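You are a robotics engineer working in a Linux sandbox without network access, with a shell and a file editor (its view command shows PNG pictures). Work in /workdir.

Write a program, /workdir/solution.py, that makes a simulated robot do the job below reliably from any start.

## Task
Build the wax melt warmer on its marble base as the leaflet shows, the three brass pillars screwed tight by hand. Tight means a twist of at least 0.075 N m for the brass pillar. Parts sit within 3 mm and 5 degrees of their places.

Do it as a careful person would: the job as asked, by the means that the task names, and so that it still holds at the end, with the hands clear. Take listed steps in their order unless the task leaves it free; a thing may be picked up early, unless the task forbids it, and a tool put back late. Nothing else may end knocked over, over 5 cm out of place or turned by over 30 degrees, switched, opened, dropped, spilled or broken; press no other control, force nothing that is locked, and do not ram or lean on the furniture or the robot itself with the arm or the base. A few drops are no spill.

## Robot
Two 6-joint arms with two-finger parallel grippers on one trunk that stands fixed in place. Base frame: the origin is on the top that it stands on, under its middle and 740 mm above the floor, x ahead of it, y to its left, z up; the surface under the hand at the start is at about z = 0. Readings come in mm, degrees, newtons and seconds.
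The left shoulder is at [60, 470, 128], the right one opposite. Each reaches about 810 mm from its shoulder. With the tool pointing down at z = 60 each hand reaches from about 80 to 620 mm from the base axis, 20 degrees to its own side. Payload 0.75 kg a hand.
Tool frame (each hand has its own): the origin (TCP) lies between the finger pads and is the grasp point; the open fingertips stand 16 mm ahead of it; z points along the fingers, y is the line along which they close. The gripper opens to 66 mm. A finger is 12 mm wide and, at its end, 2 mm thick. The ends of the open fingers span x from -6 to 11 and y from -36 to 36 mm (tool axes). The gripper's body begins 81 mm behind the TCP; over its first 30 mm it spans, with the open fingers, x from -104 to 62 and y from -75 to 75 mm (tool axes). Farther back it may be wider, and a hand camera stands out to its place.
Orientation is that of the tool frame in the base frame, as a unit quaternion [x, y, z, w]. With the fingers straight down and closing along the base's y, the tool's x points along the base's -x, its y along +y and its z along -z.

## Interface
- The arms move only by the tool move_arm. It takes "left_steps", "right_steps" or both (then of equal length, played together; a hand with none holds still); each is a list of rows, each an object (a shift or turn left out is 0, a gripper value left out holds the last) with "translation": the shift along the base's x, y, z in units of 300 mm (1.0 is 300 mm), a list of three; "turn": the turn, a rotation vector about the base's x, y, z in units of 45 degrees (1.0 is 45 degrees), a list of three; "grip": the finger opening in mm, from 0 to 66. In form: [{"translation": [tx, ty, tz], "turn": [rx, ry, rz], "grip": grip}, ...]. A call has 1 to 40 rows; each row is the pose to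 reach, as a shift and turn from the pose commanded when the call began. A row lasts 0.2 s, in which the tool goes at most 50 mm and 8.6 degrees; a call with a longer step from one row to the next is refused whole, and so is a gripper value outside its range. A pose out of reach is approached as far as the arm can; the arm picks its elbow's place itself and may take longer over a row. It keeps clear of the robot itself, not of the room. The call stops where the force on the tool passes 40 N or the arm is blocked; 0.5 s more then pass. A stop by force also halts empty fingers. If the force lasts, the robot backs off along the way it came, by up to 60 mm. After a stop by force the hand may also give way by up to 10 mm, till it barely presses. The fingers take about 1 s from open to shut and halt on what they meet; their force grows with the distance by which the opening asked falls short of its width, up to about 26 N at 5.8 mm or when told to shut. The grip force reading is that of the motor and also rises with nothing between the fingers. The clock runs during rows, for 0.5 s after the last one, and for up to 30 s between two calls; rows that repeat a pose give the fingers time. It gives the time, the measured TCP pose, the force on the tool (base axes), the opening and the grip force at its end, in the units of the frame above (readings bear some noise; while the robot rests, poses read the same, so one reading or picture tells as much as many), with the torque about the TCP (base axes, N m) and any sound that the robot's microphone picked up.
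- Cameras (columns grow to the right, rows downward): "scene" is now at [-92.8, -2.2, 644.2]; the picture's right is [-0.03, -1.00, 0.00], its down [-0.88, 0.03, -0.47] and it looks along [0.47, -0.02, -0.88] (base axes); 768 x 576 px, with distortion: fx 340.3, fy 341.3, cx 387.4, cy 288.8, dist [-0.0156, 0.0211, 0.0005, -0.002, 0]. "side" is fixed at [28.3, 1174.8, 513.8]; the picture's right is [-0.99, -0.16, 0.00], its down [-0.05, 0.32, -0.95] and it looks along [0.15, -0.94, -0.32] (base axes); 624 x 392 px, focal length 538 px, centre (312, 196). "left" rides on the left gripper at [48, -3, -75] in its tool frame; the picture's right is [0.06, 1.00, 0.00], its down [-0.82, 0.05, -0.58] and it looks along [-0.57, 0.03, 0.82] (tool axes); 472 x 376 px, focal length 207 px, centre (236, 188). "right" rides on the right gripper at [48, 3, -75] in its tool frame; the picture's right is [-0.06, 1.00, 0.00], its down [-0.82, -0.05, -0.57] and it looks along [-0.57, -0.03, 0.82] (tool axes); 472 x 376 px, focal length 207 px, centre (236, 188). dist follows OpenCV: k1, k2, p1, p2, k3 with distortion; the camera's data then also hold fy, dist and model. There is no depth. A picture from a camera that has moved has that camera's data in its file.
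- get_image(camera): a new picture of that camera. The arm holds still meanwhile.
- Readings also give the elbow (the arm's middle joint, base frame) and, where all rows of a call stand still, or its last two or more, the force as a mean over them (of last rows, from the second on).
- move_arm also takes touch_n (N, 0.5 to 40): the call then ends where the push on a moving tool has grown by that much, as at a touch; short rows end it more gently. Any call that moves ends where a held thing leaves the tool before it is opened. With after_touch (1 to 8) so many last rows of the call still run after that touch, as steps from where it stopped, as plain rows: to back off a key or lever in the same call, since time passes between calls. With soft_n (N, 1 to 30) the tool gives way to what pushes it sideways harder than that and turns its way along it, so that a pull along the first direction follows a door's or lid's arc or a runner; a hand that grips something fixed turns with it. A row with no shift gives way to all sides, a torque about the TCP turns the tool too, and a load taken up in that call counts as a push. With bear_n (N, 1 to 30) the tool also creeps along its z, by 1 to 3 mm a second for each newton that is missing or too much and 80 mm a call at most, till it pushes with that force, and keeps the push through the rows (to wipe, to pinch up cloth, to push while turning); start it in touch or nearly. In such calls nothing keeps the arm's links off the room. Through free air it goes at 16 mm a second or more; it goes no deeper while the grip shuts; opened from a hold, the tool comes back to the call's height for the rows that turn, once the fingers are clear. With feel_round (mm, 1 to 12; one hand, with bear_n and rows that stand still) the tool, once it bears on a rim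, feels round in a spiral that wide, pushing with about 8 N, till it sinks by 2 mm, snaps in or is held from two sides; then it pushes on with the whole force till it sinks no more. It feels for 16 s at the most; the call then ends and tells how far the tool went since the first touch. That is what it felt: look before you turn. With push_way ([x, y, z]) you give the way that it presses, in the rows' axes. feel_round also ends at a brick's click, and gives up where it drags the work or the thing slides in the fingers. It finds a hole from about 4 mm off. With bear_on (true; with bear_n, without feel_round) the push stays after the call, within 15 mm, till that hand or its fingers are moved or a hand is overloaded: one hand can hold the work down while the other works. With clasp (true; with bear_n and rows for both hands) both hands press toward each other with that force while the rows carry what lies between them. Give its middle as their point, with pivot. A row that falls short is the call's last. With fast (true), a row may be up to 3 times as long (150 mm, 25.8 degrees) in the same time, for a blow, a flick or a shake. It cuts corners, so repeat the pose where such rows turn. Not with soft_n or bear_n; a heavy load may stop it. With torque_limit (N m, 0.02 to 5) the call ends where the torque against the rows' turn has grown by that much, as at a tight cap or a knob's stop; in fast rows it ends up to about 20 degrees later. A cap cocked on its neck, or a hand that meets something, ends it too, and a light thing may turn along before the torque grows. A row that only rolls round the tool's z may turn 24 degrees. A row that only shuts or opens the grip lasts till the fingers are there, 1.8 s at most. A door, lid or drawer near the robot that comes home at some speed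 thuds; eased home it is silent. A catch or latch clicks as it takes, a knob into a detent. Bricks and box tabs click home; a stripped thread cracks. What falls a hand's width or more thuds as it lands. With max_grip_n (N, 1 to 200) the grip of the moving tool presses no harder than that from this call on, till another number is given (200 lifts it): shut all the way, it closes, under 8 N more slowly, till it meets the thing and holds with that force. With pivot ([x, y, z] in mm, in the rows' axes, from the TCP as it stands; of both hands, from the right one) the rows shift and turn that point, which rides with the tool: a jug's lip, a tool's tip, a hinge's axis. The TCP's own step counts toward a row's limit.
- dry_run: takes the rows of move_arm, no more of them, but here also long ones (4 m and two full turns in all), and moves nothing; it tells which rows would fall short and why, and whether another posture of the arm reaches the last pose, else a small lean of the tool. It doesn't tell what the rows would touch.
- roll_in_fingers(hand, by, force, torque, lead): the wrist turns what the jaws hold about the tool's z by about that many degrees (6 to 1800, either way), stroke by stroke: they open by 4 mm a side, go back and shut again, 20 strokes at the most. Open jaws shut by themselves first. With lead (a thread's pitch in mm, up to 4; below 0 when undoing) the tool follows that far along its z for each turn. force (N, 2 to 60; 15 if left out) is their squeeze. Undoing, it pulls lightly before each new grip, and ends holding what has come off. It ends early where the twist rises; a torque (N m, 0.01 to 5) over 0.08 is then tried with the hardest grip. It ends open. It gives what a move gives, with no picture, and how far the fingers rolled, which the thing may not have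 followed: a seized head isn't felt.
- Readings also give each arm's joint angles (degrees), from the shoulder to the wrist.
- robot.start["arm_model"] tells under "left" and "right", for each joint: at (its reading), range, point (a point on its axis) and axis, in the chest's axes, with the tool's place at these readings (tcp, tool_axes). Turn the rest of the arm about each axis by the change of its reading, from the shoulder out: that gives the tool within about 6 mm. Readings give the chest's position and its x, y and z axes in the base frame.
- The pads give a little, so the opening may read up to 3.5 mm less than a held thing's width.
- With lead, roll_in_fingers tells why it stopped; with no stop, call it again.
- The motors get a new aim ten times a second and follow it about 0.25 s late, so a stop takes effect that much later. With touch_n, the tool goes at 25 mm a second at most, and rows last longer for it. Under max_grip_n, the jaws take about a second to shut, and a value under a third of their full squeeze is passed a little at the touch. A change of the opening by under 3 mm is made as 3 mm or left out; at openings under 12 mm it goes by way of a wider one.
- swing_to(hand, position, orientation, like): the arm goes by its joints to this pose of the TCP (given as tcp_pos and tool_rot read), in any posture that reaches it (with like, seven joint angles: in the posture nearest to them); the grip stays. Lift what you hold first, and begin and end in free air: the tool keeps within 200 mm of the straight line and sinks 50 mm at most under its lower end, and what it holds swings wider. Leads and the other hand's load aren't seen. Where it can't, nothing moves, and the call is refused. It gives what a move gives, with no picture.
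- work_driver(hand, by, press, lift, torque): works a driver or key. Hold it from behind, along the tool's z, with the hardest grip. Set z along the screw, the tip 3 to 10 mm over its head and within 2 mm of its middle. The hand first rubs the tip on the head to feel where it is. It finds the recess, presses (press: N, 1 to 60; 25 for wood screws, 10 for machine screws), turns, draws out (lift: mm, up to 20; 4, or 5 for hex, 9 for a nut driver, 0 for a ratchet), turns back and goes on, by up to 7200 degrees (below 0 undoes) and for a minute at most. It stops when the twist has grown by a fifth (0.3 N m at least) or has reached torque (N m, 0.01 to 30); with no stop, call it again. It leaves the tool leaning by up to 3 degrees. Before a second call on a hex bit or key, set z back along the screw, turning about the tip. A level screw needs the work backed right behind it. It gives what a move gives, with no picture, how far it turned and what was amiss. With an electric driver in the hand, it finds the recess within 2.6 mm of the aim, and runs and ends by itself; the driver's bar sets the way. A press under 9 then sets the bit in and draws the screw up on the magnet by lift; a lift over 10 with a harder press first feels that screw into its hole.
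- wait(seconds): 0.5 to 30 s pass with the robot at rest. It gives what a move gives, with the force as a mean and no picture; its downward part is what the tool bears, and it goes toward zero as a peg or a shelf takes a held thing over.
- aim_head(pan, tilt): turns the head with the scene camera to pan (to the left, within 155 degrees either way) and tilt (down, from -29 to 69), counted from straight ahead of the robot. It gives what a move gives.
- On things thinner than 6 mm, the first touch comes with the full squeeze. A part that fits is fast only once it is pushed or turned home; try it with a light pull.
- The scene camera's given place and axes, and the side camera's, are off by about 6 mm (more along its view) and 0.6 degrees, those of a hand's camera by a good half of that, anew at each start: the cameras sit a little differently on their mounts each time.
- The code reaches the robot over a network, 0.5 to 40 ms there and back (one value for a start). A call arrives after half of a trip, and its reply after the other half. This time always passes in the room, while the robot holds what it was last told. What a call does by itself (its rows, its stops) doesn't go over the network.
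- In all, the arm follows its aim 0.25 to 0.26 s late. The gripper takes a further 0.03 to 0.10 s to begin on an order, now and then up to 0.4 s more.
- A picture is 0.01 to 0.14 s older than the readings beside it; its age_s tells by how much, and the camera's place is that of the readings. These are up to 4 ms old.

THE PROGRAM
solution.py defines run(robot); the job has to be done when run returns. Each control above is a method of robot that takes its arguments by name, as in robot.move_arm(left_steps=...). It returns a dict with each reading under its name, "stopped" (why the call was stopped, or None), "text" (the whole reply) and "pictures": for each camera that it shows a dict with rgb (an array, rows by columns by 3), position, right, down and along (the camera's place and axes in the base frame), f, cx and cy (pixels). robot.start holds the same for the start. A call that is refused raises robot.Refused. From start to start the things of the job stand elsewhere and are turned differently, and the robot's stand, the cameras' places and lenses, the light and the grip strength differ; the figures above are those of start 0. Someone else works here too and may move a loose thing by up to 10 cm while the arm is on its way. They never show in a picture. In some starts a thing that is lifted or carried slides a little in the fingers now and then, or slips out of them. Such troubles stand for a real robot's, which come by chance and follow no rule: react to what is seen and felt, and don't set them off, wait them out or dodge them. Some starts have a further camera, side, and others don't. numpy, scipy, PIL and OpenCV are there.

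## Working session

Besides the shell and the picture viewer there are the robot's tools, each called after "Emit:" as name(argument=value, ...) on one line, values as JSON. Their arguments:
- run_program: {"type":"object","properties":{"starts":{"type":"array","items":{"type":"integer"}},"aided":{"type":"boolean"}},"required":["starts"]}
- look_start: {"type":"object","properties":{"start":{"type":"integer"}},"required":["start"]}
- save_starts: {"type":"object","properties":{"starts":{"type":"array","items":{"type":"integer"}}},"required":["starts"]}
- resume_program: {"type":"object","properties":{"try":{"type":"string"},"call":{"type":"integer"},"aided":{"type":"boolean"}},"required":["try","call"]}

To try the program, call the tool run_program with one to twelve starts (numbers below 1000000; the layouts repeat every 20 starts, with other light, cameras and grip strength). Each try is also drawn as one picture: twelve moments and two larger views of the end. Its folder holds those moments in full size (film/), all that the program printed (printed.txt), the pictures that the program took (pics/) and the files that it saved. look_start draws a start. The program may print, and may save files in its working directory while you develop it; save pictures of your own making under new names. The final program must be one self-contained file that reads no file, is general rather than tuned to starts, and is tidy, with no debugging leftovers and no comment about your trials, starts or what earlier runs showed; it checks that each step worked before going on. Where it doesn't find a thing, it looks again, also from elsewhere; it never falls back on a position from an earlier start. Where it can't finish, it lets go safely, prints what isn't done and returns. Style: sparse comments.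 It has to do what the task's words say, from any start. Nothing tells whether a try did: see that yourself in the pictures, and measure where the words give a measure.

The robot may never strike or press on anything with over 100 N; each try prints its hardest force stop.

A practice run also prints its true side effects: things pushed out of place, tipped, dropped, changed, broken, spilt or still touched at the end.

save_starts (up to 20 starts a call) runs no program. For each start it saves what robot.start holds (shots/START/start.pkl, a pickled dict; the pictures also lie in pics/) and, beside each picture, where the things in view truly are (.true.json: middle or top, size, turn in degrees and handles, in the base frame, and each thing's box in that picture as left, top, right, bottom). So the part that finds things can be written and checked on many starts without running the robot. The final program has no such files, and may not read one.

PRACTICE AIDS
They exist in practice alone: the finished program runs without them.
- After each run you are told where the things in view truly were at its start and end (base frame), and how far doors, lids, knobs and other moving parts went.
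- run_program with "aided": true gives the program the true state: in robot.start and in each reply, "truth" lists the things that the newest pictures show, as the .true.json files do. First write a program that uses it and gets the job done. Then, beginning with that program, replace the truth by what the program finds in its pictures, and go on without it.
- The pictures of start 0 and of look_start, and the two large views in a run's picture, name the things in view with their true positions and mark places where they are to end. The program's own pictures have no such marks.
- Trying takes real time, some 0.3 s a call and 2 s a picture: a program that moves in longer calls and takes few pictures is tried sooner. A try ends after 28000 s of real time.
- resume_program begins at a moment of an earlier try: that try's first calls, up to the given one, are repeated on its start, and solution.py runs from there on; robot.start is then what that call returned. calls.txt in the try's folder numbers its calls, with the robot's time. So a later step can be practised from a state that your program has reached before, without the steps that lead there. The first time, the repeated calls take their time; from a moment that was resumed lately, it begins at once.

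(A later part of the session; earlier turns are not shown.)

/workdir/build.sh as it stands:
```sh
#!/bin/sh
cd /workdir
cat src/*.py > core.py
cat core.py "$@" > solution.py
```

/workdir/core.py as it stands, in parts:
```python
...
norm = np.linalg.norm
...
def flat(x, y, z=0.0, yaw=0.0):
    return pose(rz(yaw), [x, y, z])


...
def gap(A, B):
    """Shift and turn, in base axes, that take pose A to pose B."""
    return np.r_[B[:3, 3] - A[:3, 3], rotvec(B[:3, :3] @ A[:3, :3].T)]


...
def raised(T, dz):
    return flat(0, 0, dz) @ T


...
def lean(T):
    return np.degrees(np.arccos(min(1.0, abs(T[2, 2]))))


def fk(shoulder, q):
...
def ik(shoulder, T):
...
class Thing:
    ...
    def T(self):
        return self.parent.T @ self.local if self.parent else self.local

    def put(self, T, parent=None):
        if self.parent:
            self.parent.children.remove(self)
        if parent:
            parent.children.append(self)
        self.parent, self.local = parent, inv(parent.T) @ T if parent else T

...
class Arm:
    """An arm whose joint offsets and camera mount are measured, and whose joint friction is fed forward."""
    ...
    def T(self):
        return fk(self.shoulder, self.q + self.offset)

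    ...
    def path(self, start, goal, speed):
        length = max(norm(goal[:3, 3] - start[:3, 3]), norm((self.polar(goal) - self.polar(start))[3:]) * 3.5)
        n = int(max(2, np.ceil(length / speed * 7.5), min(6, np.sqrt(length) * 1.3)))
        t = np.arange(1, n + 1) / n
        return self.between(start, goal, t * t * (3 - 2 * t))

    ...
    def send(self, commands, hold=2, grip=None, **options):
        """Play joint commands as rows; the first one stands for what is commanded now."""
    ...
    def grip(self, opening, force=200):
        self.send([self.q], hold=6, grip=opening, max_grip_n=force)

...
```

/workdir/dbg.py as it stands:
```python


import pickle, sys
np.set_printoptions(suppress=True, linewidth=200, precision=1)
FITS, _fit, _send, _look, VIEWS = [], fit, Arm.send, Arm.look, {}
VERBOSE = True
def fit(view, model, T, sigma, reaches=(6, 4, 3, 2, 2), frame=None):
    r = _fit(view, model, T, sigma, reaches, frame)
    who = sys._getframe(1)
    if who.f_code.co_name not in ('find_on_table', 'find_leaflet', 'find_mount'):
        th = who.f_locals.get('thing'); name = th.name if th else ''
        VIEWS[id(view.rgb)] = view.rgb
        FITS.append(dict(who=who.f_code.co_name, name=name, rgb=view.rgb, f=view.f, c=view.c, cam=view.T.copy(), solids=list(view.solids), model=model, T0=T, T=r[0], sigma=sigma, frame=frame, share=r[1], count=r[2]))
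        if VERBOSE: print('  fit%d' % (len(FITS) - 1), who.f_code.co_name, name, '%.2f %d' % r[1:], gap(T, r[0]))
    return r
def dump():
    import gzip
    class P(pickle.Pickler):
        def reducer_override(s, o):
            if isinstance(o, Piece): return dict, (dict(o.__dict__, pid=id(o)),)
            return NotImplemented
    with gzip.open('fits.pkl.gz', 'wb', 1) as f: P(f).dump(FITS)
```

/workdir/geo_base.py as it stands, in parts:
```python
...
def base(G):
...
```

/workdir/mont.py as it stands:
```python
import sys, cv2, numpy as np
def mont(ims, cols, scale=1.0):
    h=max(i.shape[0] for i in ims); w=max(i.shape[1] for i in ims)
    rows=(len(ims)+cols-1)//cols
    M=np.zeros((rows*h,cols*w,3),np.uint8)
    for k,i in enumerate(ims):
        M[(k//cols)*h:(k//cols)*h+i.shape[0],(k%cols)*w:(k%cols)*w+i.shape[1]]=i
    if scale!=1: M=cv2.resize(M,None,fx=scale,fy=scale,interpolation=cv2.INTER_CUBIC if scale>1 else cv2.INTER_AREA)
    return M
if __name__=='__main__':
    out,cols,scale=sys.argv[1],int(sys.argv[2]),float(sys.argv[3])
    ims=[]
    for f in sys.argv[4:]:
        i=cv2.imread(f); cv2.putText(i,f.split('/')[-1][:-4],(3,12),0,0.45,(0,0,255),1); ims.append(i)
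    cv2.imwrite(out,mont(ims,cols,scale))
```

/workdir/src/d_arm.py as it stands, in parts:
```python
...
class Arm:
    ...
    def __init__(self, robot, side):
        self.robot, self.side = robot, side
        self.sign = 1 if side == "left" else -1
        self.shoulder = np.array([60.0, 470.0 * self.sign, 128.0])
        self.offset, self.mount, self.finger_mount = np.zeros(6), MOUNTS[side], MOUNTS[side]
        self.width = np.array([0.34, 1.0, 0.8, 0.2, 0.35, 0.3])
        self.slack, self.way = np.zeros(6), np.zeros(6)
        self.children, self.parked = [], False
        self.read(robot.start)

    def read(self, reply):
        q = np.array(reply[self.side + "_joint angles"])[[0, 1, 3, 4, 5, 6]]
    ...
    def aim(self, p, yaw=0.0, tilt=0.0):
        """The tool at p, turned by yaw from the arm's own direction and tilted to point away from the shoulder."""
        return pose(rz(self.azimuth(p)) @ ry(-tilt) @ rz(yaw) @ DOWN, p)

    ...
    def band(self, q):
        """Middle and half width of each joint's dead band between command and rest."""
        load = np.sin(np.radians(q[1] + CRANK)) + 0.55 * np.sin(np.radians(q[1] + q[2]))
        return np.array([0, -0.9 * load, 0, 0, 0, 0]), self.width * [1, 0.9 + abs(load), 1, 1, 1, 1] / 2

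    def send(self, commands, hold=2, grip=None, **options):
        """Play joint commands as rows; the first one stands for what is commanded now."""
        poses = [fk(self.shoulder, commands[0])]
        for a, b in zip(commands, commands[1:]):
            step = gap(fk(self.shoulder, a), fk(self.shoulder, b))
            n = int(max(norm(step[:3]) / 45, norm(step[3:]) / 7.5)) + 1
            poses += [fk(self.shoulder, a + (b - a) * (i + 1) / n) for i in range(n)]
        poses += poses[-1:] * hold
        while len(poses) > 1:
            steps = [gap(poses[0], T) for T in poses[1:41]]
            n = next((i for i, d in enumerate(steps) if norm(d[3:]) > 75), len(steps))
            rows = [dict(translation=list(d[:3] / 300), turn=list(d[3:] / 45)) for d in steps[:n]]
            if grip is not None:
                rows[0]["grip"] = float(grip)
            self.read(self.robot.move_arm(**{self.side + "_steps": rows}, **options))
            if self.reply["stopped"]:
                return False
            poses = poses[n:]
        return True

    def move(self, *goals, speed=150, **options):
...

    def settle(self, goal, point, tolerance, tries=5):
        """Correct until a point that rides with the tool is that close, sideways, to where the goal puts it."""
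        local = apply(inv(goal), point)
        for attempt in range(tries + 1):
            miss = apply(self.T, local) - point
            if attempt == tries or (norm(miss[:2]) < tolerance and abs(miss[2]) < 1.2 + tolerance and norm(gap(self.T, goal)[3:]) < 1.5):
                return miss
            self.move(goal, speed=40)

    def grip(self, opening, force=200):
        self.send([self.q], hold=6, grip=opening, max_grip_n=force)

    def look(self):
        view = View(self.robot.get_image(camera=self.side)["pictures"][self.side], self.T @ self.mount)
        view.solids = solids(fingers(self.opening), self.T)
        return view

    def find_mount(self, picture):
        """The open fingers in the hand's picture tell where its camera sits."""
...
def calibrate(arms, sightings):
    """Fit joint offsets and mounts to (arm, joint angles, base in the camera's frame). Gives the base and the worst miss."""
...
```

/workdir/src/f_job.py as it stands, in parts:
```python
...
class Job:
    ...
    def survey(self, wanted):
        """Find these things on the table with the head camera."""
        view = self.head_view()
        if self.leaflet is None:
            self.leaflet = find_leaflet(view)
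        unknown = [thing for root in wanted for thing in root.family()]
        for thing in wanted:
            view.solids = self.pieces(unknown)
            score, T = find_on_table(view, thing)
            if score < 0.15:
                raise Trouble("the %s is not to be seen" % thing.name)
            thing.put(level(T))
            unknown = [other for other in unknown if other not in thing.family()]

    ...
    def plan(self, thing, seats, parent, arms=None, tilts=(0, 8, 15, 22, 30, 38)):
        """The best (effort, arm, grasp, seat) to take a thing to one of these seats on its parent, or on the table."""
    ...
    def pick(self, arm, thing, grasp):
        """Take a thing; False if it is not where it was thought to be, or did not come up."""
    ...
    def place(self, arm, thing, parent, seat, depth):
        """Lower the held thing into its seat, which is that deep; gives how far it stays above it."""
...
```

View /workdir/runs/009_start0/film.png

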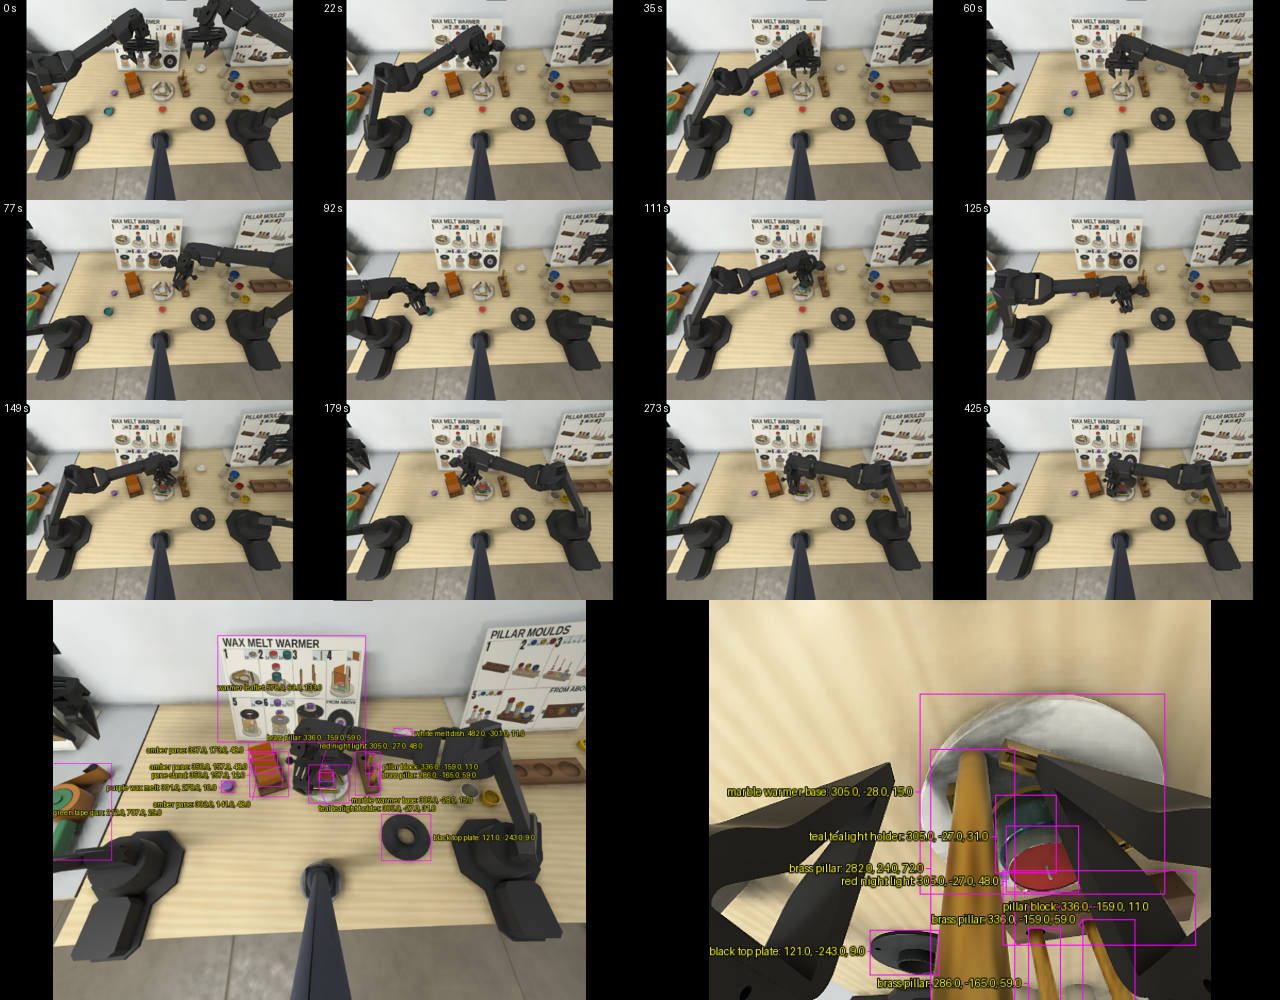

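```bash
cd /workdir && ls runs/009_start0 runs/009_start0/pics | head -80; sed -n 1,90p runs/009_start0/printed.txt | cut -c1-200
```

```text
runs/009_start0:
calls.txt
film
film.png
fits.pkl.gz
pics
printed.txt
solution.py

runs/009_start0/pics:
000_left.json
000_left.png
000_right.json
000_right.png
000_scene.json
000_scene.png
000_side.json
000_side.png
004_scene.json
004_scene.png
007_left.json
007_left.png
011_left.json
011_left.png
016_left.json
016_left.png
020_left.json
020_left.png
022_left.json
022_left.png
026_right.json
026_right.png
030_right.json
030_right.png
036_right.json
036_right.png
040_right.json
040_right.png
042_right.json
042_right.png
046_left.json
046_left.png
049_left.json
049_left.png
056_left.json
056_left.png
059_left.json
059_left.png
062_left.json
062_left.png
064_left.json
064_left.png
070_left.json
070_left.png
073_left.json
073_left.png
076_left.json
076_left.png
079_left.json
079_left.png
081_left.json
081_left.png
083_left.json
083_left.png
095_left.json
095_left.png
099_right.json
099_right.png
103_right.json
103_right.png
105_right.json
105_right.png
107_right.json
107_right.png
110_right.json
110_right.png
115_right.json
115_right.png
118_right.json
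118_right.png
0.8859060402684564
0.9586206896551724
  fit0 sight marble base 0.93 344 [-1.5  0.7  3.7  0.4  2.  -0.6]
  fit1 sight marble base 0.95 387 [-0.6  0.9 -0.6  0.2 -0.   0.1]
  fit2 sight marble base 0.94 370 [-1.  -0.9 -0.5 -0.1  0.6  0.7]
  fit3 sight marble base 0.95 293 [ 0.4  0.  -0.2 -0.3 -0.2 -0.2]
  fit4 sight marble base 0.95 415 [-0.2  0.4 -0.7 -0.4 -0.2  0.1]
  fit5 sight marble base 0.95 352 [-2.1  0.1  4.2  0.1  4.4  0.6]
  fit6 sight marble base 0.99 403 [-0.1 -0.3  1.2 -0.   0.7 -0. ]
  fit7 sight marble base 0.87 343 [-0.3  0.2 -1.2 -0.7  0.3  0.2]
  fit8 sight marble base 0.83 250 [-0.8  0.5  0.5 -0.2 -0.5 -0. ]
  fit9 sight marble base 0.93 419 [-0.5 -0.   0.2 -0.2 -0.3 -0. ]
[array([-0.1,  0.2,  0.4,  1.6, -1.7,  1.9]), array([ 1.5,  0.3,  0.3, -3.6, -3.3, -2.1])] [315.  -23.4   0. ]
teal holder 0.46991291708873295 left 0.0
  fit10 sight teal holder 1.00 76 [ 0.9  0.1  0.  -0.  -0.   0. ]
  fit11 sight teal holder 1.00 80 [ 0.  -0.2  0.   0.  -0.1  0. ]
  fit12 in_hand teal holder 0.86 91 [-0.2  0.3 -0.3 -0.5 -0.3  0. ]
  fit13 in_hand teal holder 0.86 91 [ 0.1 -0.2 -0.2 -0.2 -0.1  0. ]
opening 45.0 26.1
  fit14 in_hand teal holder 0.85 90 [0.1 0.  0.  0.3 0.2 0. ]
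  fit15 sight marble base 0.92 370 [-0.7  0.9  0.1 -1.1 -0.5  0.1]
  fit16 in_hand teal holder 0.86 91 [ 0.   0.1  0.3  0.  -0.1  0. ]
  fit17 sight marble base 0.86 379 [-0.1  0.4 -0.1 -1.1 -0.5 -0. ]
placed [-0.  -0.5 -1. ] [3.5, -5.3, 8.5]
  fit18 sight teal holder 0.94 75 [-0.  -0.5  0.2  1.  -0.7  0. ]
[-0.5  0.2 18.1]
night light 2.8448662255927095 left 0.0
  fit19 sight night light 1.00 61 [-1.4  1.2 -0.   0.   0.  -0. ]
  fit20 in_hand night light 1.00 80 [-0.3  0.7 -0.1 -0.1  0.2  0. ]
  fit21 in_hand night light 1.00 80 [-0.   0.   0.1 -0.1  0.2 -0. ]
opening 36.7 15.3
  fit22 in_hand night light 1.00 80 [-0.1  0.1  0.2  0.3  0.1  0. ]
  fit23 sight teal holder 0.98 45 [-0.  -0.3  0.2  0.   0.   0. ]
  fit24 in_hand night light 1.00 80 [-0.1  0.1  0.1  0.2  0.1 -0. ]
  fit25 sight teal holder 1.00 45 [-0.   0.4 -0.4 -0.1  0.  -0. ]
placed [ 0.9 -0.3  2.5] [4.0, -5.3, 13.6]
  fit26 sight night light 1.00 65 [ 0.3 -0.6  2.7  0.3  1.   0. ]
[ 0.5 -0.6 18.7]
brass pillar 1.7609797144111488 right 0.0
  fit27 sight pillar block 0.85 126 [ 0.1  0.4  0.4 -0.4  0.1 -0.3]
  fit28 in_hand brass pillar 0.77 46 [ 1.2  0.6 -0.3  0.4 -1.   0. ]
  fit29 in_hand brass pillar 0.86 55 [-1.1 -1.   0.4 -0.4  0.4 -0. ]
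opening 13.1 26.1
  fit30 in_hand brass pillar 0.87 53 [-0.6  0.7 -0.3  0.4  0.5  0. ]
  fit31 sight marble base 0.89 429 [ 0.6  0.6  0.3 -0.3 -0.2 -0.2]
  fit32 in_hand brass pillar 0.86 54 [-0.2 -0.1  0.4 -0.3  0.3 -0. ]
  fit33 sight marble base 0.88 451 [-0.1  0.1 -0.5 -0.2  0.3  0.1]
placed [ 0.3  0.6 -3.1] [5.3, 12.2, -2.0]
CALLS
time: 211.3
left_tcp_pos: [283.6, 484.2, 265.3]
left_tool_rot: [-0.062, 0.998, -0.014, -0.009]
left_ft_force: [1.5, 0.3, 0.3]
left_wrist_torque: [0.02, 0.03, 0.01]
left_opening: 44.7
left_gripper_force: 0.1
left_joint angles: [-5.0, -24.4, 0.0, 106.9, 1.6, 98.6, 2.2]
left_elbow: [-10.0, 463.8, 426.1]
right_tcp_pos: [288.8, 17.1, 67.9]
right_tool_rot: [0.83, 0.556, -0.036, -0.024]
right_ft_force: [-0.6, 3.5, 0.1]
right_wrist_torque: [-0.09, -0.1, -0.01]
right_opening: 13.3
right_gripper_force: 15.2
right_joint angles: [63.2, 43.0, 0.0, 54.7, 4.5, 84.5, 175.1]
right_elbow: [172.1, -249.0, 307.0]
[ 55.5   4.7 -12.6]
time: 273.3
left_tcp_pos: [283.0, 484.1, 266.1]
left_tool_rot: [-0.062, 0.998, -0.014, -0.007]
left_ft_force: [1.0, 0.6, 0.6]
left_mean force: [0.23, -0.05, 0.02]
left_wrist_torque: [0.0, -0.01, 0.02]
left_opening: 44.7
left_gripper_force: 0.1
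left_joint angles: [-5.1, -24.6, 0.0, 106.9, 1.6, 98.6, 2.2]
left_elbow: [-11.1, 463.8, 426.0]
right_tcp_pos: [287.5, 17.2, 73.1]
right_tool_rot: [0.716, 0.696, -0.035, -0.03]
right_ft_force: [-1.8, -1.6, -1.2]
right_mean force: [0.27, 0.84, 0.29]
right_wrist_torque: [0.11, -0.08, 0.03]
right_opening: 63.1
right_gripper_force: 0.0
right_joint angles: [63
[55.7  6.2 -7.6]
time: 358.6
left_tcp_pos: [282.9, 484.1, 266.3]
left_tool_rot: [-0.061, 0.998, -0.014, -0.006]
left_ft_force: [0.4, -0.3, -0.5]
```

```bash
cd /workdir && cat > e3.py <<'EOF'
def tr(o):
    out=[]
    for t in o.get('truth') or []:
        if ('pillar' in t['name'] and 'block' not in t['name'] and t['centre'][2]>65) or 'base' in t['name']:
            out.append({k:v for k,v in t.items() if k not in('box','size')})
    return out
def run(robot):
    import os
    print(os.getcwd(), os.path.exists('/workdir/core.py'))
    arm=Arm(robot,'right'); arm.offset=np.array([1.5,0.3,0.3,-3.6,-3.3,-2.1])
    def st(tag,img=False):
        r=arm.reply
        print(tag,r['time'],arm.T[:3,3],'roll %.1f'%arm.q[5],r['right_ft_force'],r['right_wrist_torque'],arm.opening,r['stopped'])
        if img: print('    ',tr(robot.get_image(camera='right')))
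    def roll(to,**o):
        q=arm.q.copy(); q[5]=to; arm.send([arm.q,q],**o)
    st('start',True)
    arm.grip(0,15)
    for k in range(7):
        for to in (-75,0,75,150):
            if to>arm.q[5]+10: roll(to); st(' turn')
        st('end',True)
        arm.grip(24); st(' open')
        roll(-150); st(' back')
        arm.grip(0,15); st(' shut')
    print(arm.reply['text'])
EOF
./build.sh dbg.py e3.py
```

```text
(no output)
```

Emit:
resume_program(try="009_start0", call=89, aided=true)

```text
start 0: the program crashed; ended at 191 s after 7 calls; force stops 0; side effects: none; picture: runs/010_start0/film.png
truly, at the start (base frame, mm): marble warmer base middle [308.0, -23.0, 15.0], turned -100.0 degrees; teal tealight holder middle [176.0, 288.0, 13.0], turned 151.0 degrees; red night light middle [179.0, -16.0, 11.0], turned -87.0 degrees; amber pane middle [302.0, 141.0, 48.0], turned -72.0 degrees; amber pane middle [350.0, 157.0, 48.0], turned -72.0 degrees; amber pane middle [397.0, 173.0, 48.0], turned -72.0 degrees; black top plate middle [121.0, -243.0, 9.0], turned -70.0 degrees; white melt dish middle [482.0, -301.0, 11.0], turned -11.0 degrees; purple wax melt middle [301.0, 278.0, 10.0], turned 155.0 degrees; brass pillar middle [286.0, -165.0, 59.0], turned -84.0 degrees; brass pillar middle [336.0, -159.0, 59.0], turned -84.0 degrees; brass pillar middle [386.0, -154.0, 59.0], turned -84.0 degrees; pane stand middle [350.0, 157.0, 12.0], turned -72.0 degrees; warmer leaflet middle [578.0, 63.0, 133.0], turned -94.0 degrees; pillar block middle [336.0, -159.0, 11.0], turned -84.0 degrees; medium mould tube middle [323.0, -430.0, 40.0], turned -90.0 degrees
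truly, at the end (base frame, mm): marble warmer base middle [310.0, -18.0, 15.0], turned -103.0 degrees; teal tealight holder middle [310.0, -19.0, 31.0], turned 138.0 degrees; red night light middle [309.0, -19.0, 48.0], turned -53.0 degrees; amber pane middle [302.0, 141.0, 48.0], turned -72.0 degrees; amber pane middle [350.0, 157.0, 48.0], turned -72.0 degrees; amber pane middle [397.0, 173.0, 48.0], turned -72.0 degrees; black top plate middle [121.0, -243.0, 9.0], turned -70.0 degrees; white melt dish middle [482.0, -301.0, 11.0], turned -11.0 degrees; purple wax melt middle [301.0, 278.0, 10.0], turned 155.0 degrees; brass pillar middle [286.0, -165.0, 59.0], turned -84.0 degrees; brass pillar middle [336.0, -159.0, 59.0], turned -84.0 degrees; brass pillar middle [293.0, 35.0, 73.0], turned 158.0 degrees; pane stand middle [350.0, 157.0, 12.0], turned -72.0 degrees; pillar block middle [336.0, -159.0, 11.0], turned -84.0 degrees; warmer leaflet middle [578.0, 63.0, 133.0], turned -94.0 degrees; green tape gun middle [212.0, 707.0, 29.0], turned 6.0 degrees
/workdir/runs/010_start0 True
start 182.0 [294.4  28.5  98.3] roll 8.3 [4.0, 11.1, -1.9] [-0.25, 0.02, 0.01] 13.1 None
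     [{'name': 'marble warmer base', 'centre': [308.0, -23.0, 15.0], 'yaw': -100.0, 'tilt': 0, 'foot_top_z': [0.0, 30.0]}, {'name': 'brass pillar', 'centre': [289.0, 30.0, 74.0], 'yaw': -55.0, 'tilt': 0, 'foot_top_z': [21.0, 126.0]}]
 turn 186.5 [297.8  25.1 110.2] roll 75.3 [-0.9, -2.5, -6.1] [0.02, 0.08, 0.03] 13.8 None
 turn 189.4 [297.2  25.8 111.1] roll 150.3 [-4.6, -10.4, -8.9] [0.23, 0.03, 0.02] 13.3 None
end 189.4 [297.2  25.8 111.1] roll 150.3 [-4.6, -10.4, -8.9] [0.23, 0.03, 0.02] 13.3 None
     [{'name': 'marble warmer base', 'centre': [310.0, -21.0, 21.0], 'yaw': -104.0, 'tilt': 6, 'foot_top_z': [-1.0, 44.0]}, {'name': 'brass pillar', 'centre': [292.0, 27.0, 84.0], 'yaw': 159.0, 'tilt': 6, 'foot_top_z': [31.0, 138.0]}]
 open 191.3 [296.7  27.6 116.1] roll 150.3 [-2.2, -3.6, -0.3] [0.03, 0.02, 0.03] 24.3 None
Traceback (most recent call last):
  File "solution.py", line 912, in run
    roll(-150); st(' back')
    ~~~~^^^^^^
  File "solution.py", line 904, in roll
    q=arm.q.copy(); q[5]=to; arm.send([arm.q,q],**o)
                             ~~~~~~~~^^^^^^^^^^^^^^^
  File "solution.py", line 480, in send
    self.read(self.robot.move_arm(**{self.side + "_steps": rows}, **options))
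              ~~~~~~~~~~~~~~~~~~~^^^^^^^^^^^^^^^^^^^^^^^^^^^^^^^^^^^^^^^^^^^
Refused: row 1 steps farther than a row can; nothing moved
```

```bash
cd /workdir && python - <<'EOF'
import re
s=open('src/d_arm.py').read()
s=s.replace("n = int(max(norm(step[:3]) / 45, norm(step[3:]) / 7.5)) + 1","n = int(max(norm(step[:3]) / 45, norm(step[3:]) / 7.5, abs(b[5] - a[5]) / 7.5)) + 1")
open('src/d_arm.py','w').write(s)
s=open('e3.py').read()
i=s.index("    st('start',True)")
s=s[:i]+'''    def js(): print('      q',arm.q, arm.reply['right_tcp_pos'])
    st('start'); js()
    arm.send([arm.q],hold=3); st('still'); js()
    arm.grip(0,15); st('grip'); js()
    for to in (12,20,30,45,60):
        roll(to); st(' turn'); js()
    print(arm.reply['text'][-700:])
'''
open('e3.py','w').write(s)
EOF
./build.sh dbg.py e3.py
```

```text
(no output)
```

Emit:
resume_program(try="009_start0", call=89, aided=true)

```text
start 0: the program ran to its end; ended at 192 s after 7 calls; force stops 0; side effects: melt pillar is still touched; picture: runs/011_start0/film.png
truly, at the start (base frame, mm): marble warmer base middle [308.0, -23.0, 15.0], turned -100.0 degrees; teal tealight holder middle [176.0, 288.0, 13.0], turned 151.0 degrees; red night light middle [179.0, -16.0, 11.0], turned -87.0 degrees; amber pane middle [302.0, 141.0, 48.0], turned -72.0 degrees; amber pane middle [350.0, 157.0, 48.0], turned -72.0 degrees; amber pane middle [397.0, 173.0, 48.0], turned -72.0 degrees; black top plate middle [121.0, -243.0, 9.0], turned -70.0 degrees; white melt dish middle [482.0, -301.0, 11.0], turned -11.0 degrees; purple wax melt middle [301.0, 278.0, 10.0], turned 155.0 degrees; brass pillar middle [286.0, -165.0, 59.0], turned -84.0 degrees; brass pillar middle [336.0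, -159.0, 59.0], turned -84.0 degrees; brass pillar middle [386.0, -154.0, 59.0], turned -84.0 degrees; pane stand middle [350.0, 157.0, 12.0], turned -72.0 degrees; warmer leaflet middle [578.0, 63.0, 133.0], turned -94.0 degrees; pillar block middle [336.0, -159.0, 11.0], turned -84.0 degrees; medium mould tube middle [323.0, -430.0, 40.0], turned -90.0 degrees
truly, at the end (base frame, mm): marble warmer base middle [308.0, -23.0, 15.0], turned -100.0 degrees; teal tealight holder middle [308.0, -23.0, 31.0], turned 141.0 degrees; red night light middle [308.0, -23.0, 48.0], turned -51.0 degrees; amber pane middle [302.0, 141.0, 48.0], turned -72.0 degrees; amber pane middle [350.0, 157.0, 48.0], turned -72.0 degrees; amber pane middle [397.0, 173.0, 48.0], turned -72.0 degrees; black top plate middle [121.0, -243.0, 9.0], turned -70.0 degrees; white melt dish middle [482.0, -301.0, 11.0], turned -11.0 degrees; purple wax melt middle [301.0, 278.0, 10.0], turned 155.0 degrees; brass pillar middle [286.0, -165.0, 59.0], turned -84.0 degrees; brass pillar middle [336.0, -159.0, 59.0], turned -84.0 degrees; brass pillar middle [289.0, 29.0, 79.0], turned -108.0 degrees; pane stand middle [350.0, 157.0, 12.0], turned -72.0 degrees; pillar block middle [336.0, -159.0, 11.0], turned -84.0 degrees; warmer leaflet middle [578.0, 63.0, 133.0], turned -94.0 degrees; green tape gun middle [212.0, 707.0, 29.0], turned 6.0 degrees
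/workdir/runs/011_start0 True
start 182.0 [294.4  28.5  98.3] roll 8.3 [4.0, 11.1, -1.9] [-0.25, 0.02, 0.01] 13.1 None
      q [63.3 43.7 46.5  3.7 92.6  8.3] [291.6, 18.6, 103.4]
still 183.1 [294.4  28.5  98.4] roll 8.3 [5.4, 10.5, -0.5] [-0.11, 0.09, 0.0] 13.1 None
      q [63.3 43.7 46.5  3.7 92.6  8.3] [291.6, 18.6, 103.5]
grip 184.8 [294.6  28.   98.2] roll 8.2 [5.9, 10.6, 0.2] [-0.12, -0.01, 0.0] 13.3 None
      q [63.2 43.7 46.6  3.9 92.6  8.2] [291.7, 18.2, 103.4]
 turn 186.0 [294.6  28.   98.5] roll 11.6 [5.3, 12.8, 0.4] [-0.08, 0.11, 0.04] 13.3 None
      q [63.2 43.6 46.7  3.9 92.5 11.6] [291.7, 18.2, 103.6]
 turn 187.3 [294.2  28.1  98.9] roll 20.2 [0.5, 2.8, -2.8] [0.21, 0.04, 0.0] 13.3 None
      q [63.4 43.6 46.7  3.4 92.6 20.2] [291.4, 18.2, 103.9]
 turn 188.6 [293.7  28.2  99.6] roll 30.0 [0.2, 3.2, -2.4] [0.15, -0.02, 0.0] 13.3 None
      q [63.6 43.5 46.7  3.  92.6 30. ] [290.9, 18.3, 104.5]
 turn 190.1 [293.8  28.  100.5] roll 44.9 [-1.5, -1.7, -4.4] [0.27, 0.05, 0.0] 13.3 None
      q [63.8 43.4 46.6  2.4 92.7 44.9] [291.0, 18.0, 105.3]
 turn 191.6 [294.6  27.6 103.8] roll 60.7 [-2.4, -2.8, -6.4] [0.36, 0.0, -0.02] 13.4 None
      q [64.  43.4 46.1  1.7 93.3 60.7] [291.7, 17.5, 108.5]
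wrist_torque: [0.03, 0.0, 0.0]
left_opening: 44.7
left_gripper_force: 0.1
left_joint angles: [-5.0, -24.2, 0.0, 106.9, 1.6, 98.6, 2.3]
left_elbow: [-9.0, 464.0, 426.0]
right_tcp_pos: [291.7, 17.5, 108.5]
right_tool_rot: [-0.029, 0.999, -0.015, -0.024]
right_ft_force: [-2.4, -2.8, -6.4]
right_mean force: [-2.09, -2.18, -5.13]
right_wrist_torque: [0.36, 0.0, -0.02]
right_opening: 13.4
right_gripper_force: 16.5
right_joint angles: [64.0, 43.4, 0.0, 46.1, 1.7, 93.3, 60.7]
right_elbow: [169.1, -246.1, 305.0]
right joints allow a turn about the tool's z of: [110.0, -230.0]
chest position: [0.3, 0.0, 128.2]
chest axes: [[1.0, 0.0, 0.0], [0.0, 1.0, 0.0], [0.0, 0.0, 1.0]]
head pan, tilt: [-1.9, 61.9]
```

```bash
cd /workdir && python - <<'EOF'
s=open('e3.py').read()
i=s.index("    st('start'); js()")
s=s[:i]+'''    st('start'); js()
    T0=arm.T
    arm.move(raised(T0,40),speed=40); st('up'); js()
    arm.move(raised(T0,20),speed=40); st('down'); js()
    for to in (30,60,90,150,60,-30,-120,0):
        roll(to); st(' turn'); js()
'''
open('e3.py','w').write(s)
EOF
./build.sh dbg.py e3.py
```

```text
(no output)
```

Emit:
resume_program(try="009_start0", call=89, aided=true)

```text
start 0: the program ran to its end; ended at 211 s after 14 calls; force stops 0; side effects: melt pillar is still touched; picture: runs/012_start0/film.png
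truly, at the start (base frame, mm): marble warmer base middle [308.0, -23.0, 15.0], turned -100.0 degrees; teal tealight holder middle [176.0, 288.0, 13.0], turned 151.0 degrees; red night light middle [179.0, -16.0, 11.0], turned -87.0 degrees; amber pane middle [302.0, 141.0, 48.0], turned -72.0 degrees; amber pane middle [350.0, 157.0, 48.0], turned -72.0 degrees; amber pane middle [397.0, 173.0, 48.0], turned -72.0 degrees; black top plate middle [121.0, -243.0, 9.0], turned -70.0 degrees; white melt dish middle [482.0, -301.0, 11.0], turned -11.0 degrees; purple wax melt middle [301.0, 278.0, 10.0], turned 155.0 degrees; brass pillar middle [286.0, -165.0, 59.0], turned -84.0 degrees; brass pillar middle [336.0, -159.0, 59.0], turned -84.0 degrees; brass pillar middle [386.0, -154.0, 59.0], turned -84.0 degrees; pane stand middle [350.0, 157.0, 12.0], turned -72.0 degrees; warmer leaflet middle [578.0, 63.0, 133.0], turned -94.0 degrees; pillar block middle [336.0, -159.0, 11.0], turned -84.0 degrees; medium mould tube middle [323.0, -430.0, 40.0], turned -90.0 degrees
truly, at the end (base frame, mm): marble warmer base middle [308.0, -23.0, 15.0], turned -100.0 degrees; teal tealight holder middle [307.0, -23.0, 31.0], turned 141.0 degrees; red night light middle [308.0, -24.0, 48.0], turned -50.0 degrees; amber pane middle [302.0, 141.0, 48.0], turned -72.0 degrees; amber pane middle [350.0, 157.0, 48.0], turned -72.0 degrees; amber pane middle [397.0, 173.0, 48.0], turned -72.0 degrees; black top plate middle [121.0, -243.0, 9.0], turned -70.0 degrees; white melt dish middle [482.0, -301.0, 11.0], turned -11.0 degrees; purple wax melt middle [301.0, 278.0, 10.0], turned 155.0 degrees; brass pillar middle [286.0, -165.0, 59.0], turned -84.0 degrees; brass pillar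 middle [336.0, -159.0, 59.0], turned -84.0 degrees; brass pillar middle [288.0, 26.0, 89.0], turned -46.0 degrees; pane stand middle [350.0, 157.0, 12.0], turned -72.0 degrees; pillar block middle [336.0, -159.0, 11.0], turned -84.0 degrees; warmer leaflet middle [578.0, 63.0, 133.0], turned -94.0 degrees; green tape gun middle [212.0, 707.0, 29.0], turned 6.0 degrees
/workdir/runs/012_start0 True
start 182.0 [294.4  28.5  98.3] roll 8.3 [4.0, 11.1, -1.9] [-0.25, 0.02, 0.01] 13.1 None
      q [63.3 43.7 46.5  3.7 92.6  8.3] [291.6, 18.6, 103.4]
up 184.6 [295.6  28.5 149. ] roll 8.0 [-5.0, -7.8, -3.7] [0.11, -0.07, 0.0] 13.1 None
      q [ 63.1  44.   36.3   3.9 101.6   8. ] [292.7, 18.0, 153.9]
down 186.7 [295.2  26.3 112.2] roll 8.0 [-4.2, -6.4, -2.9] [0.14, -0.09, -0.01] 13.1 None
      q [63.1 43.8 43.7  3.7 95.8  8. ] [292.3, 16.3, 117.4]
 turn 188.2 [296.1  25.6 114.4] roll 29.9 [0.4, -0.7, -0.5] [-0.1, 0.1, 0.03] 13.1 None
      q [63.1 43.8 43.2  3.3 96.4 29.9] [293.1, 15.5, 119.5]
 turn 190.1 [295.3  25.4 113.4] roll 60.4 [-1.8, -5.4, -2.5] [0.03, -0.04, -0.01] 13.1 None
      q [63.5 43.8 43.4  2.6 96.3 60.4] [292.3, 15.3, 118.4]
 turn 191.8 [295.6  25.3 115.8] roll 89.9 [-3.9, -8.2, -3.2] [0.03, -0.07, 0.01] 13.1 None
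      q [63.6 43.9 42.9  2.1 96.8 89.9] [292.6, 15.1, 120.7]
 turn 194.5 [295.5  25.4 115.5] roll 150.5 [-6.0, -12.4, -4.4] [0.15, 0.01, 0.06] 13.1 None
      q [ 63.9  44.9  41.    1.3  98.5 150.5] [292.6, 15.1, 120.4]
 turn 198.5 [293.3  26.2 114.6] roll 60.0 [-1.4, -2.4, -1.0] [-0.14, 0.05, -0.05] 13.1 None
      q [ 63.7  46.1  39.    2.5 100.2  60. ] [290.5, 16.0, 119.9]
 turn 202.5 [293.6  26.4 114.7] roll -29.9 [-6.5, -12.1, -4.6] [0.17, -0.04, -0.03] 13.1 None
      q [ 63.3  48.1  35.4   3.7 103.1 -29.9] [290.9, 16.2, 120.5]
 turn 206.6 [293.3  27.4 113.8] roll -119.9 [-5.7, -12.0, -4.1] [0.14, -0.13, -0.04] 13.1 None
      q [  62.9   50.3   31.4    4.8  106.  -119.9] [290.7, 17.1, 120.0]
 turn 211.2 [294.9  26.7 113.6] roll -0.5 [-1.1, -2.2, -1.6] [-0.01, -0.03, 0.0] 13.1 None
      q [ 63.1  53.1  26.1   3.9 109.9  -0.5] [292.5, 16.2, 119.8]
```

```bash
cd /workdir && python - <<'EOF'
s=open('src/d_arm.py').read()
i=s.index("    def send(self"); j=s.index("    def settle(")
s=s[:i]+'''    def anchor(self):
        """Give an absolute pose, so that the commanded one is known exactly from here on."""
        self.command = self.q + self.band(self.q)[0] + self.slack
        T = fk(self.shoulder, self.command)
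        self.read(self.robot.swing_to(hand=self.side, position=list(T[:3, 3]), like=self.reply[self.side + "_joint angles"],
                                      orientation=list(Rotation.from_matrix(T[:3, :3]).as_quat())))
        self.anchored = True

    def send(self, commands, hold=2, grip=None, **options):
        """Play joint commands as rows."""
        chain = [self.command]
        for b in commands:
            a = chain[-1]
            step = gap(fk(self.shoulder, a), fk(self.shoulder, b))
            n = int(max(norm(step[:3]) / 45, norm(step[3:]) / 7.5) if (a[:5] != b[:5]).any() else abs(b[5] - a[5]) / 22) + 1
            chain += [a + (b - a) * (i + 1) / n for i in range(n - 1)] + [b]
        chain += chain[-1:] * hold
        while len(chain) > 1:
            steps = [gap(fk(self.shoulder, chain[0]), fk(self.shoulder, q)) for q in chain[1:41]]
            n = next((i for i, d in enumerate(steps) if norm(d[3:]) > 155), len(steps))
            rows = [dict(translation=list(d[:3] / 300), turn=list(d[3:] / 45)) for d in steps[:n]]
            if grip is not None:
                rows[0]["grip"] = float(grip)
            self.read(self.robot.move_arm(**{self.side + "_steps": rows}, **options))
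            if self.reply["stopped"]:
                self.command, self.anchored = self.q + self.band(self.q)[0], False
                return False
            chain = chain[n:]
            self.command = chain[0]
        return True

    def move(self, *goals, speed=150, **options):
        return self.follow([T for a, b in zip((self.T, *goals), goals) for T in self.path(a, b, speed)], **options)

    def follow(self, poses, **options):
        aim, slack, way, self.parked = self.q.copy(), self.slack, self.way.copy(), False
        bias = self.command - self.q - self.band(self.q)[0] - slack
        run, commands = np.zeros(6), []
        for T in poses:
            q = ik(self.shoulder, T) - self.offset
            middle, half = self.band(q)
            go, sense = abs(q - aim) > 0.04, np.sign(q - aim)
            run[go & (sense != way)] = 0
            run[go] += abs(q - aim)[go]
            way[go], aim[go] = sense[go], q[go]
            slack = np.where(go, way * half, slack)
            commands.append(aim + middle + slack + bias)
        done = self.send(commands, **options)
        middle, half = self.band(self.q)
        slid = (run > 0) & (run - (aim - self.q) * way > 0.06)
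        self.slack, self.way = np.where(slid, way * half, np.clip(self.command - bias - middle - self.q, -half, half)), way
        return done

    def roll(self, angle, **options):
        return self.send([np.r_[self.command[:5], angle]], hold=1, **options)

'''+s[j:]
s=s.replace("self.send([self.q], hold=6, grip=opening, max_grip_n=force)","self.send([self.command], hold=6, grip=opening, max_grip_n=force)")
s=s.replace("        self.read(robot.start)\n","        self.read(robot.start)\n        self.command, self.anchored = self.q + self.band(self.q)[0], False\n")
open('src/d_arm.py','w').write(s)
s=open('src/f_job.py').read()
s=s.replace("""        if self.leaflet is None:
            arm.move(goal, speed=200)
""","""        if self.leaflet is None:
            arm.anchor()
            arm.move(goal, speed=200)
""")
open('src/f_job.py','w').write(s)
EOF
cat >> dbg.py <<'EOF'
    pickle.dump(MOVES, open('moves.pkl', 'wb'))
MOVES = []
def _logsend(self, commands, **o):
    c0, q0 = self.command.copy(), self.q.copy()
    r = _send(self, commands, **o)
    MOVES.append(dict(side=self.side, c0=c0, q0=q0, commands=np.array(commands), q=self.q.copy(), offset=self.offset.copy(), o=o, held=len(self.children), t=self.reply['time'], who=sys._getframe(3).f_code.co_name, force=self.reply[self.side + '_ft_force'], torque=self.reply[self.side + '_wrist_torque'], opening=self.opening))
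    return r
Arm.send = _logsend
class Count:
    def __init__(s, robot, n=0): s.robot, s.n, s.start, s.Refused, s.last = robot, n, robot.start, robot.Refused, robot.start
    def __getattr__(s, name):
        def call(**k):
            s.last = getattr(s.robot, name)(**k); s.n += 1
            return s.last
        return call
SKIP = ('robot', 'arms', 'left', 'right', 'things', 'base', 'all', 'fixed')
def checkpoint(J, tag):
    owners = J.all + J.arms
    st = dict(n=J.robot.n, things=[(owners.index(t.parent) if t.parent else None, t.local) for t in J.all],
              arms=[{k: v for k, v in a.__dict__.items() if k not in ('robot', 'children', 'reply')} for a in J.arms],
              job={k: v for k, v in J.__dict__.items() if k not in SKIP and isinstance(v, (np.ndarray, float, int, bool))},
              sets={k: [J.all.index(t) for t in v] for k, v in J.__dict__.items() if isinstance(v, set)})
    pickle.dump(st, open('ck_%s.pkl' % tag, 'wb')); print('CHECKPOINT', tag, J.robot.n)
def restore(robot, path):
    st = pickle.load(open(path, 'rb'))
    class Dummy:
        start = pickle.load(open('/workdir/shots/0/start.pkl', 'rb'))
    J = Job(Dummy); J.robot = Count(robot, st['n']); owners = J.all + J.arms
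    for a, d in zip(J.arms, st['arms']): a.__dict__.update(d); a.robot = J.robot
    for t in J.all: t.children = []
    for t, (p, L) in zip(J.all, st['things']):
        t.parent, t.local = None if p is None else owners[p], L
        if t.parent: t.parent.children.append(t)
    J.__dict__.update(st['job'])
    for k, v in st['sets'].items(): setattr(J, k, {J.all[i] for i in v})
    return J
EOF
cat > e4.py <<'EOF'
VERBOSE=False
def turns(seat): return [seat@flat(0,0,0,a) for a in range(0,360,15)]
def tr(o):
    return [(t['name'][:6],t['centre'],t['yaw'],t['tilt'],t['foot_top_z']) for t in o.get('truth') or [] if ('pillar' in t['name'] and 'block' not in t['name'] and t['centre'][2]>65) or 'base' in t['name']]
def run(robot):
    robot=Count(robot); J=Job(robot)
    try:
        for a in J.arms: a.find_mount(robot.start['pictures'][a.side])
        J.survey(list(J.things.values()))
        b0=J.base.T
        J.calibrate()
        J.head_shift=J.base.T[:3,3]-b0[:3,3]; D=flat(*J.head_shift)
        for t in J.things.values():
            if t is not J.base: t.put(D@t.T)
        J.leaflet=D@J.leaflet
        checkpoint(J,'cal')
        T=J.things
        thing,parent,seat,depth=T['block'].children[0],J.base,flat(56,0,21),7
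        for k in range(3):
            c,arm,G,S=J.plan(thing,turns(seat),parent,tilts=(0,)); print(thing.name,c,arm.side,lean(G))
            if J.pick(arm,thing,G): break
        checkpoint(J,'picked')
        print('placed',J.place(arm,thing,parent,S,depth))
        checkpoint(J,'placed')
        def st(tag,img=False):
            r=arm.reply
            print(tag,r['time'],arm.T[:3,3],'roll %.1f lag %.1f'%(arm.q[5],arm.command[5]-arm.q[5]),r['right_wrist_torque'][2],arm.opening,r['stopped'] or '')
            if img: arm.look(); print('    ',tr(robot.last))
        st('start',True)
        for k in range(6):
            for to in (-50,50,150):
                if to>arm.q[5]+10: arm.roll(to); st(' turn')
            st('end',True)
            arm.grip(24)
            arm.roll(-150)
            arm.grip(0,15); st(' shut')
    finally: dump()
EOF
./build.sh dbg.py e4.py
```

```text
(no output)
```

Emit:
run_program(starts=[0], aided=true)

```text
start 0: the program ran to its end; ended at 188 s after 95 calls; force stops 0; side effects: none; picture: runs/013_start0/film.png
truly, at the start (base frame, mm): marble warmer base middle [308.0, -23.0, 15.0], turned -100.0 degrees; teal tealight holder middle [176.0, 288.0, 13.0], turned 151.0 degrees; red night light middle [179.0, -16.0, 11.0], turned -87.0 degrees; amber pane middle [302.0, 141.0, 48.0], turned -72.0 degrees; amber pane middle [350.0, 157.0, 48.0], turned -72.0 degrees; amber pane middle [397.0, 173.0, 48.0], turned -72.0 degrees; black top plate middle [121.0, -243.0, 9.0], turned -70.0 degrees; white melt dish middle [482.0, -301.0, 11.0], turned -11.0 degrees; purple wax melt middle [301.0, 278.0, 10.0], turned 155.0 degrees; brass pillar middle [286.0, -165.0, 59.0], turned -84.0 degrees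; brass pillar middle [336.0, -159.0, 59.0], turned -84.0 degrees; brass pillar middle [386.0, -154.0, 59.0], turned -84.0 degrees; pane stand middle [350.0, 157.0, 12.0], turned -72.0 degrees; warmer leaflet middle [578.0, 63.0, 133.0], turned -94.0 degrees; pillar block middle [336.0, -159.0, 11.0], turned -84.0 degrees; medium mould tube middle [323.0, -430.0, 40.0], turned -90.0 degrees
truly, at the end (base frame, mm): marble warmer base middle [292.0, -4.0, 15.0], turned -120.0 degrees; teal tealight holder middle [176.0, 288.0, 13.0], turned 151.0 degrees; red night light middle [179.0, -16.0, 11.0], turned -87.0 degrees; amber pane middle [302.0, 141.0, 48.0], turned -72.0 degrees; amber pane middle [350.0, 157.0, 48.0], turned -72.0 degrees; amber pane middle [397.0, 173.0, 48.0], turned -72.0 degrees; black top plate middle [121.0, -243.0, 9.0], turned -70.0 degrees; white melt dish middle [482.0, -301.0, 11.0], turned -11.0 degrees; purple wax melt middle [301.0, 278.0, 10.0], turned 155.0 degrees; brass pillar middle [286.0, -165.0, 59.0], turned -84.0 degrees; brass pillar middle [336.0, -160.0, 59.0], turned -84.0 degrees; brass pillar middle [291.0, 52.0, 71.0], turned -68.0 degrees; pane stand middle [350.0, 157.0, 12.0], turned -72.0 degrees; pillar block middle [336.0, -160.0, 11.0], turned -84.0 degrees; warmer leaflet middle [578.0, 63.0, 133.0], turned -94.0 degrees; green tape gun middle [212.0, 707.0, 29.0], turned 6.0 degrees
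3.1 
end 109.4 [296.7  29.4  96.8] roll 149.6 lag 0.4 0.0 13.1 
     [('marble', [309.0, -22.0, 16.0], -101.0, 0, [0.0, 31.0]), ('brass ', [291.0, 31.0, 74.0], 162.0, 0, [22.0, 127.0])]
 shut 118.1 [296.3  29.3  98. ] roll -150.1 lag 0.1 -0.02 13.3 
 turn 119.8 [296.4  29.6  98. ] roll -50.4 lag 0.4 0.05 13.3 
 turn 121.5 [296.8  29.3  97.9] roll 49.6 lag 0.4 0.04 13.3 
 turn 123.2 [296.5  29.8  97.2] roll 149.4 lag 0.6 0.04 13.3 
end 123.2 [296.5  29.8  97.2] roll 149.4 lag 0.6 0.04 13.3 
     [('marble', [309.0, -22.0, 15.0], -101.0, 0, [0.0, 30.0]), ('brass ', [291.0, 31.0, 72.0], -139.0, 0, [20.0, 125.0])]
 shut 131.9 [296.8  30.2 101.1] roll -149.8 lag -0.2 -0.02 13.3 
 turn 133.6 [297.3  29.7 101. ] roll -50.6 lag 0.6 0.07 13.3 
 turn 135.3 [296.8  29.8 101.2] roll 49.5 lag 0.5 0.02 13.3 
 turn 137.0 [296.9  30.2 100.8] roll 149.4 lag 0.6 0.05 13.3 
end 137.0 [296.9  30.2 100.8] roll 149.4 lag 0.6 0.05 13.3 
     [('marble', [309.0, -22.0, 15.0], -101.0, 0, [0.0, 30.0]), ('brass ', [291.0, 31.0, 72.0], -74.0, 0, [19.0, 124.0])]
 shut 145.5 [295.5  29.   99.8] roll -149.8 lag -0.2 -0.02 13.3 
 turn 147.2 [294.7  30.   99.8] roll -50.6 lag 0.6 0.06 13.3 
 turn 148.9 [295.8  28.3 100.5] roll 49.6 lag 0.4 0.02 13.3 
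 turn 150.6 [297.8  27.6 100.3] roll 149.6 lag 0.4 0.05 13.3 
end 150.6 [297.8  27.6 100.3] roll 149.6 lag 0.4 0.05 13.3 
     [('marble', [310.0, -22.0, 16.0], -102.0, 1, [0.0, 32.0]), ('brass ', [292.0, 30.0, 72.0], -8.0, 1, [20.0, 125.0])]
 shut 159.4 [297.2  29.5 102.5] roll -150.0 lag 0.0 0.02 13.3 
 turn 161.1 [296.9  30.4 102.7] roll -50.7 lag 0.7 0.09 13.4 
 turn 162.8 [296.   30.  102.9] roll 49.5 lag 0.5 0.07 13.3 
 turn 164.5 [293.8  33.5 103.5] roll 149.5 lag 0.5 0.07 8.5 
end 164.5 [293.8  33.5 103.5] roll 149.5 lag 0.5 0.07 8.5 
     [('marble', [308.0, -29.0, 16.0], -101.0, 1, [0.0, 32.0]), ('brass ', [290.0, 23.0, 72.0], -48.0, 1, [20.0, 125.0])]
 shut 173.1 [300.3  28.  104.2] roll -150.1 lag 0.1 0.04 11.4 
 turn 175.1 [306.6  23.6 104.4] roll -51.5 lag 0.0 0.0 0.0 stopped in row 6 (right hand): the held thing left the tool; the commanded pose is now the measured one
 turn 176.8 [304.2  24.3 107.2] roll 49.8 lag 0.2 0.04 0.0 
 turn 178.6 [303.   25.3 110.1] roll 149.8 lag 0.2 0.04 0.0 
end 178.6 [303.   25.3 110.1] roll 149.8 lag 0.2 0.04 0.0 
     [('marble', [293.0, -8.0, 15.0], -125.0, 0, [0.0, 30.0]), ('brass ', [298.0, 48.0, 71.0], -73.0, 0, [18.0, 123.0])]
 shut 187.8 [305.1  24.8 107.7] roll -149.8 lag -0.2 -0.01 0.0
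```

```bash
cd /workdir && sed -n 1,16p runs/013_start0/printed.txt | cut -c1-200; sed -n 44,66p runs/013_start0/calls.txt; cat > v1.py <<'EOF'
from dev import *
import sys
fs=sorted(glob.glob('runs/013_start0/pics/*_right.png'))[-7:]
cv2.imwrite('v/a.png',mont([cv2.imread(f)[::-1,::-1].copy() for f in fs],4,0.75))
EOF
python v1.py
```

```text
CHECKPOINT cal 28
brass pillar 0.9690710717232756 right 0.0
CHECKPOINT picked 36
placed [ 1.8 -0.8  0. ]
CHECKPOINT placed 47
start 106.5 [295.4  29.9  96.2] roll 8.2 lag 0.3 0.0 13.1 
     [('marble', [308.0, -22.0, 15.0], -101.0, 0, [0.0, 30.0]), ('brass ', [290.0, 31.0, 74.0], -56.0, 0, [21.0, 126.0])]
 turn 107.7 [295.7  29.9  96.1] roll 49.5 lag 0.5 0.01 13.1 
 turn 109.4 [296.7  29.4  96.8] roll 149.6 lag 0.4 0.0 13.1 
end 109.4 [296.7  29.4  96.8] roll 149.6 lag 0.4 0.0 13.1 
     [('marble', [309.0, -22.0, 16.0], -101.0, 0, [0.0, 31.0]), ('brass ', [291.0, 31.0, 74.0], 162.0, 0, [22.0, 127.0])]
 shut 118.1 [296.3  29.3  98. ] roll -150.1 lag 0.1 -0.02 13.3 
 turn 119.8 [296.4  29.6  98. ] roll -50.4 lag 0.4 0.05 13.3 
 turn 121.5 [296.8  29.3  97.9] roll 49.6 lag 0.4 0.04 13.3 
 turn 123.2 [296.5  29.8  97.2] roll 149.4 lag 0.6 0.04 13.3 
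end 123.2 [296.5  29.8  97.2] roll 149.4 lag 0.6 0.04 13.3 
44 102.0 s move_arm
45 103.3 s move_arm
46 104.6 s move_arm
47 106.5 s move_arm
48 106.5 s get_image
49 107.7 s move_arm
50 109.4 s move_arm
51 109.4 s get_image
52 111.5 s move_arm
53 113.5 s move_arm
54 115.6 s move_arm
55 118.1 s move_arm
56 119.8 s move_arm
57 121.5 s move_arm
58 123.2 s move_arm
59 123.3 s get_image
60 125.4 s move_arm
61 127.3 s move_arm
62 129.4 s move_arm
63 131.9 s move_arm
64 133.6 s move_arm
65 135.3 s move_arm
66 137.0 s move_arm
```

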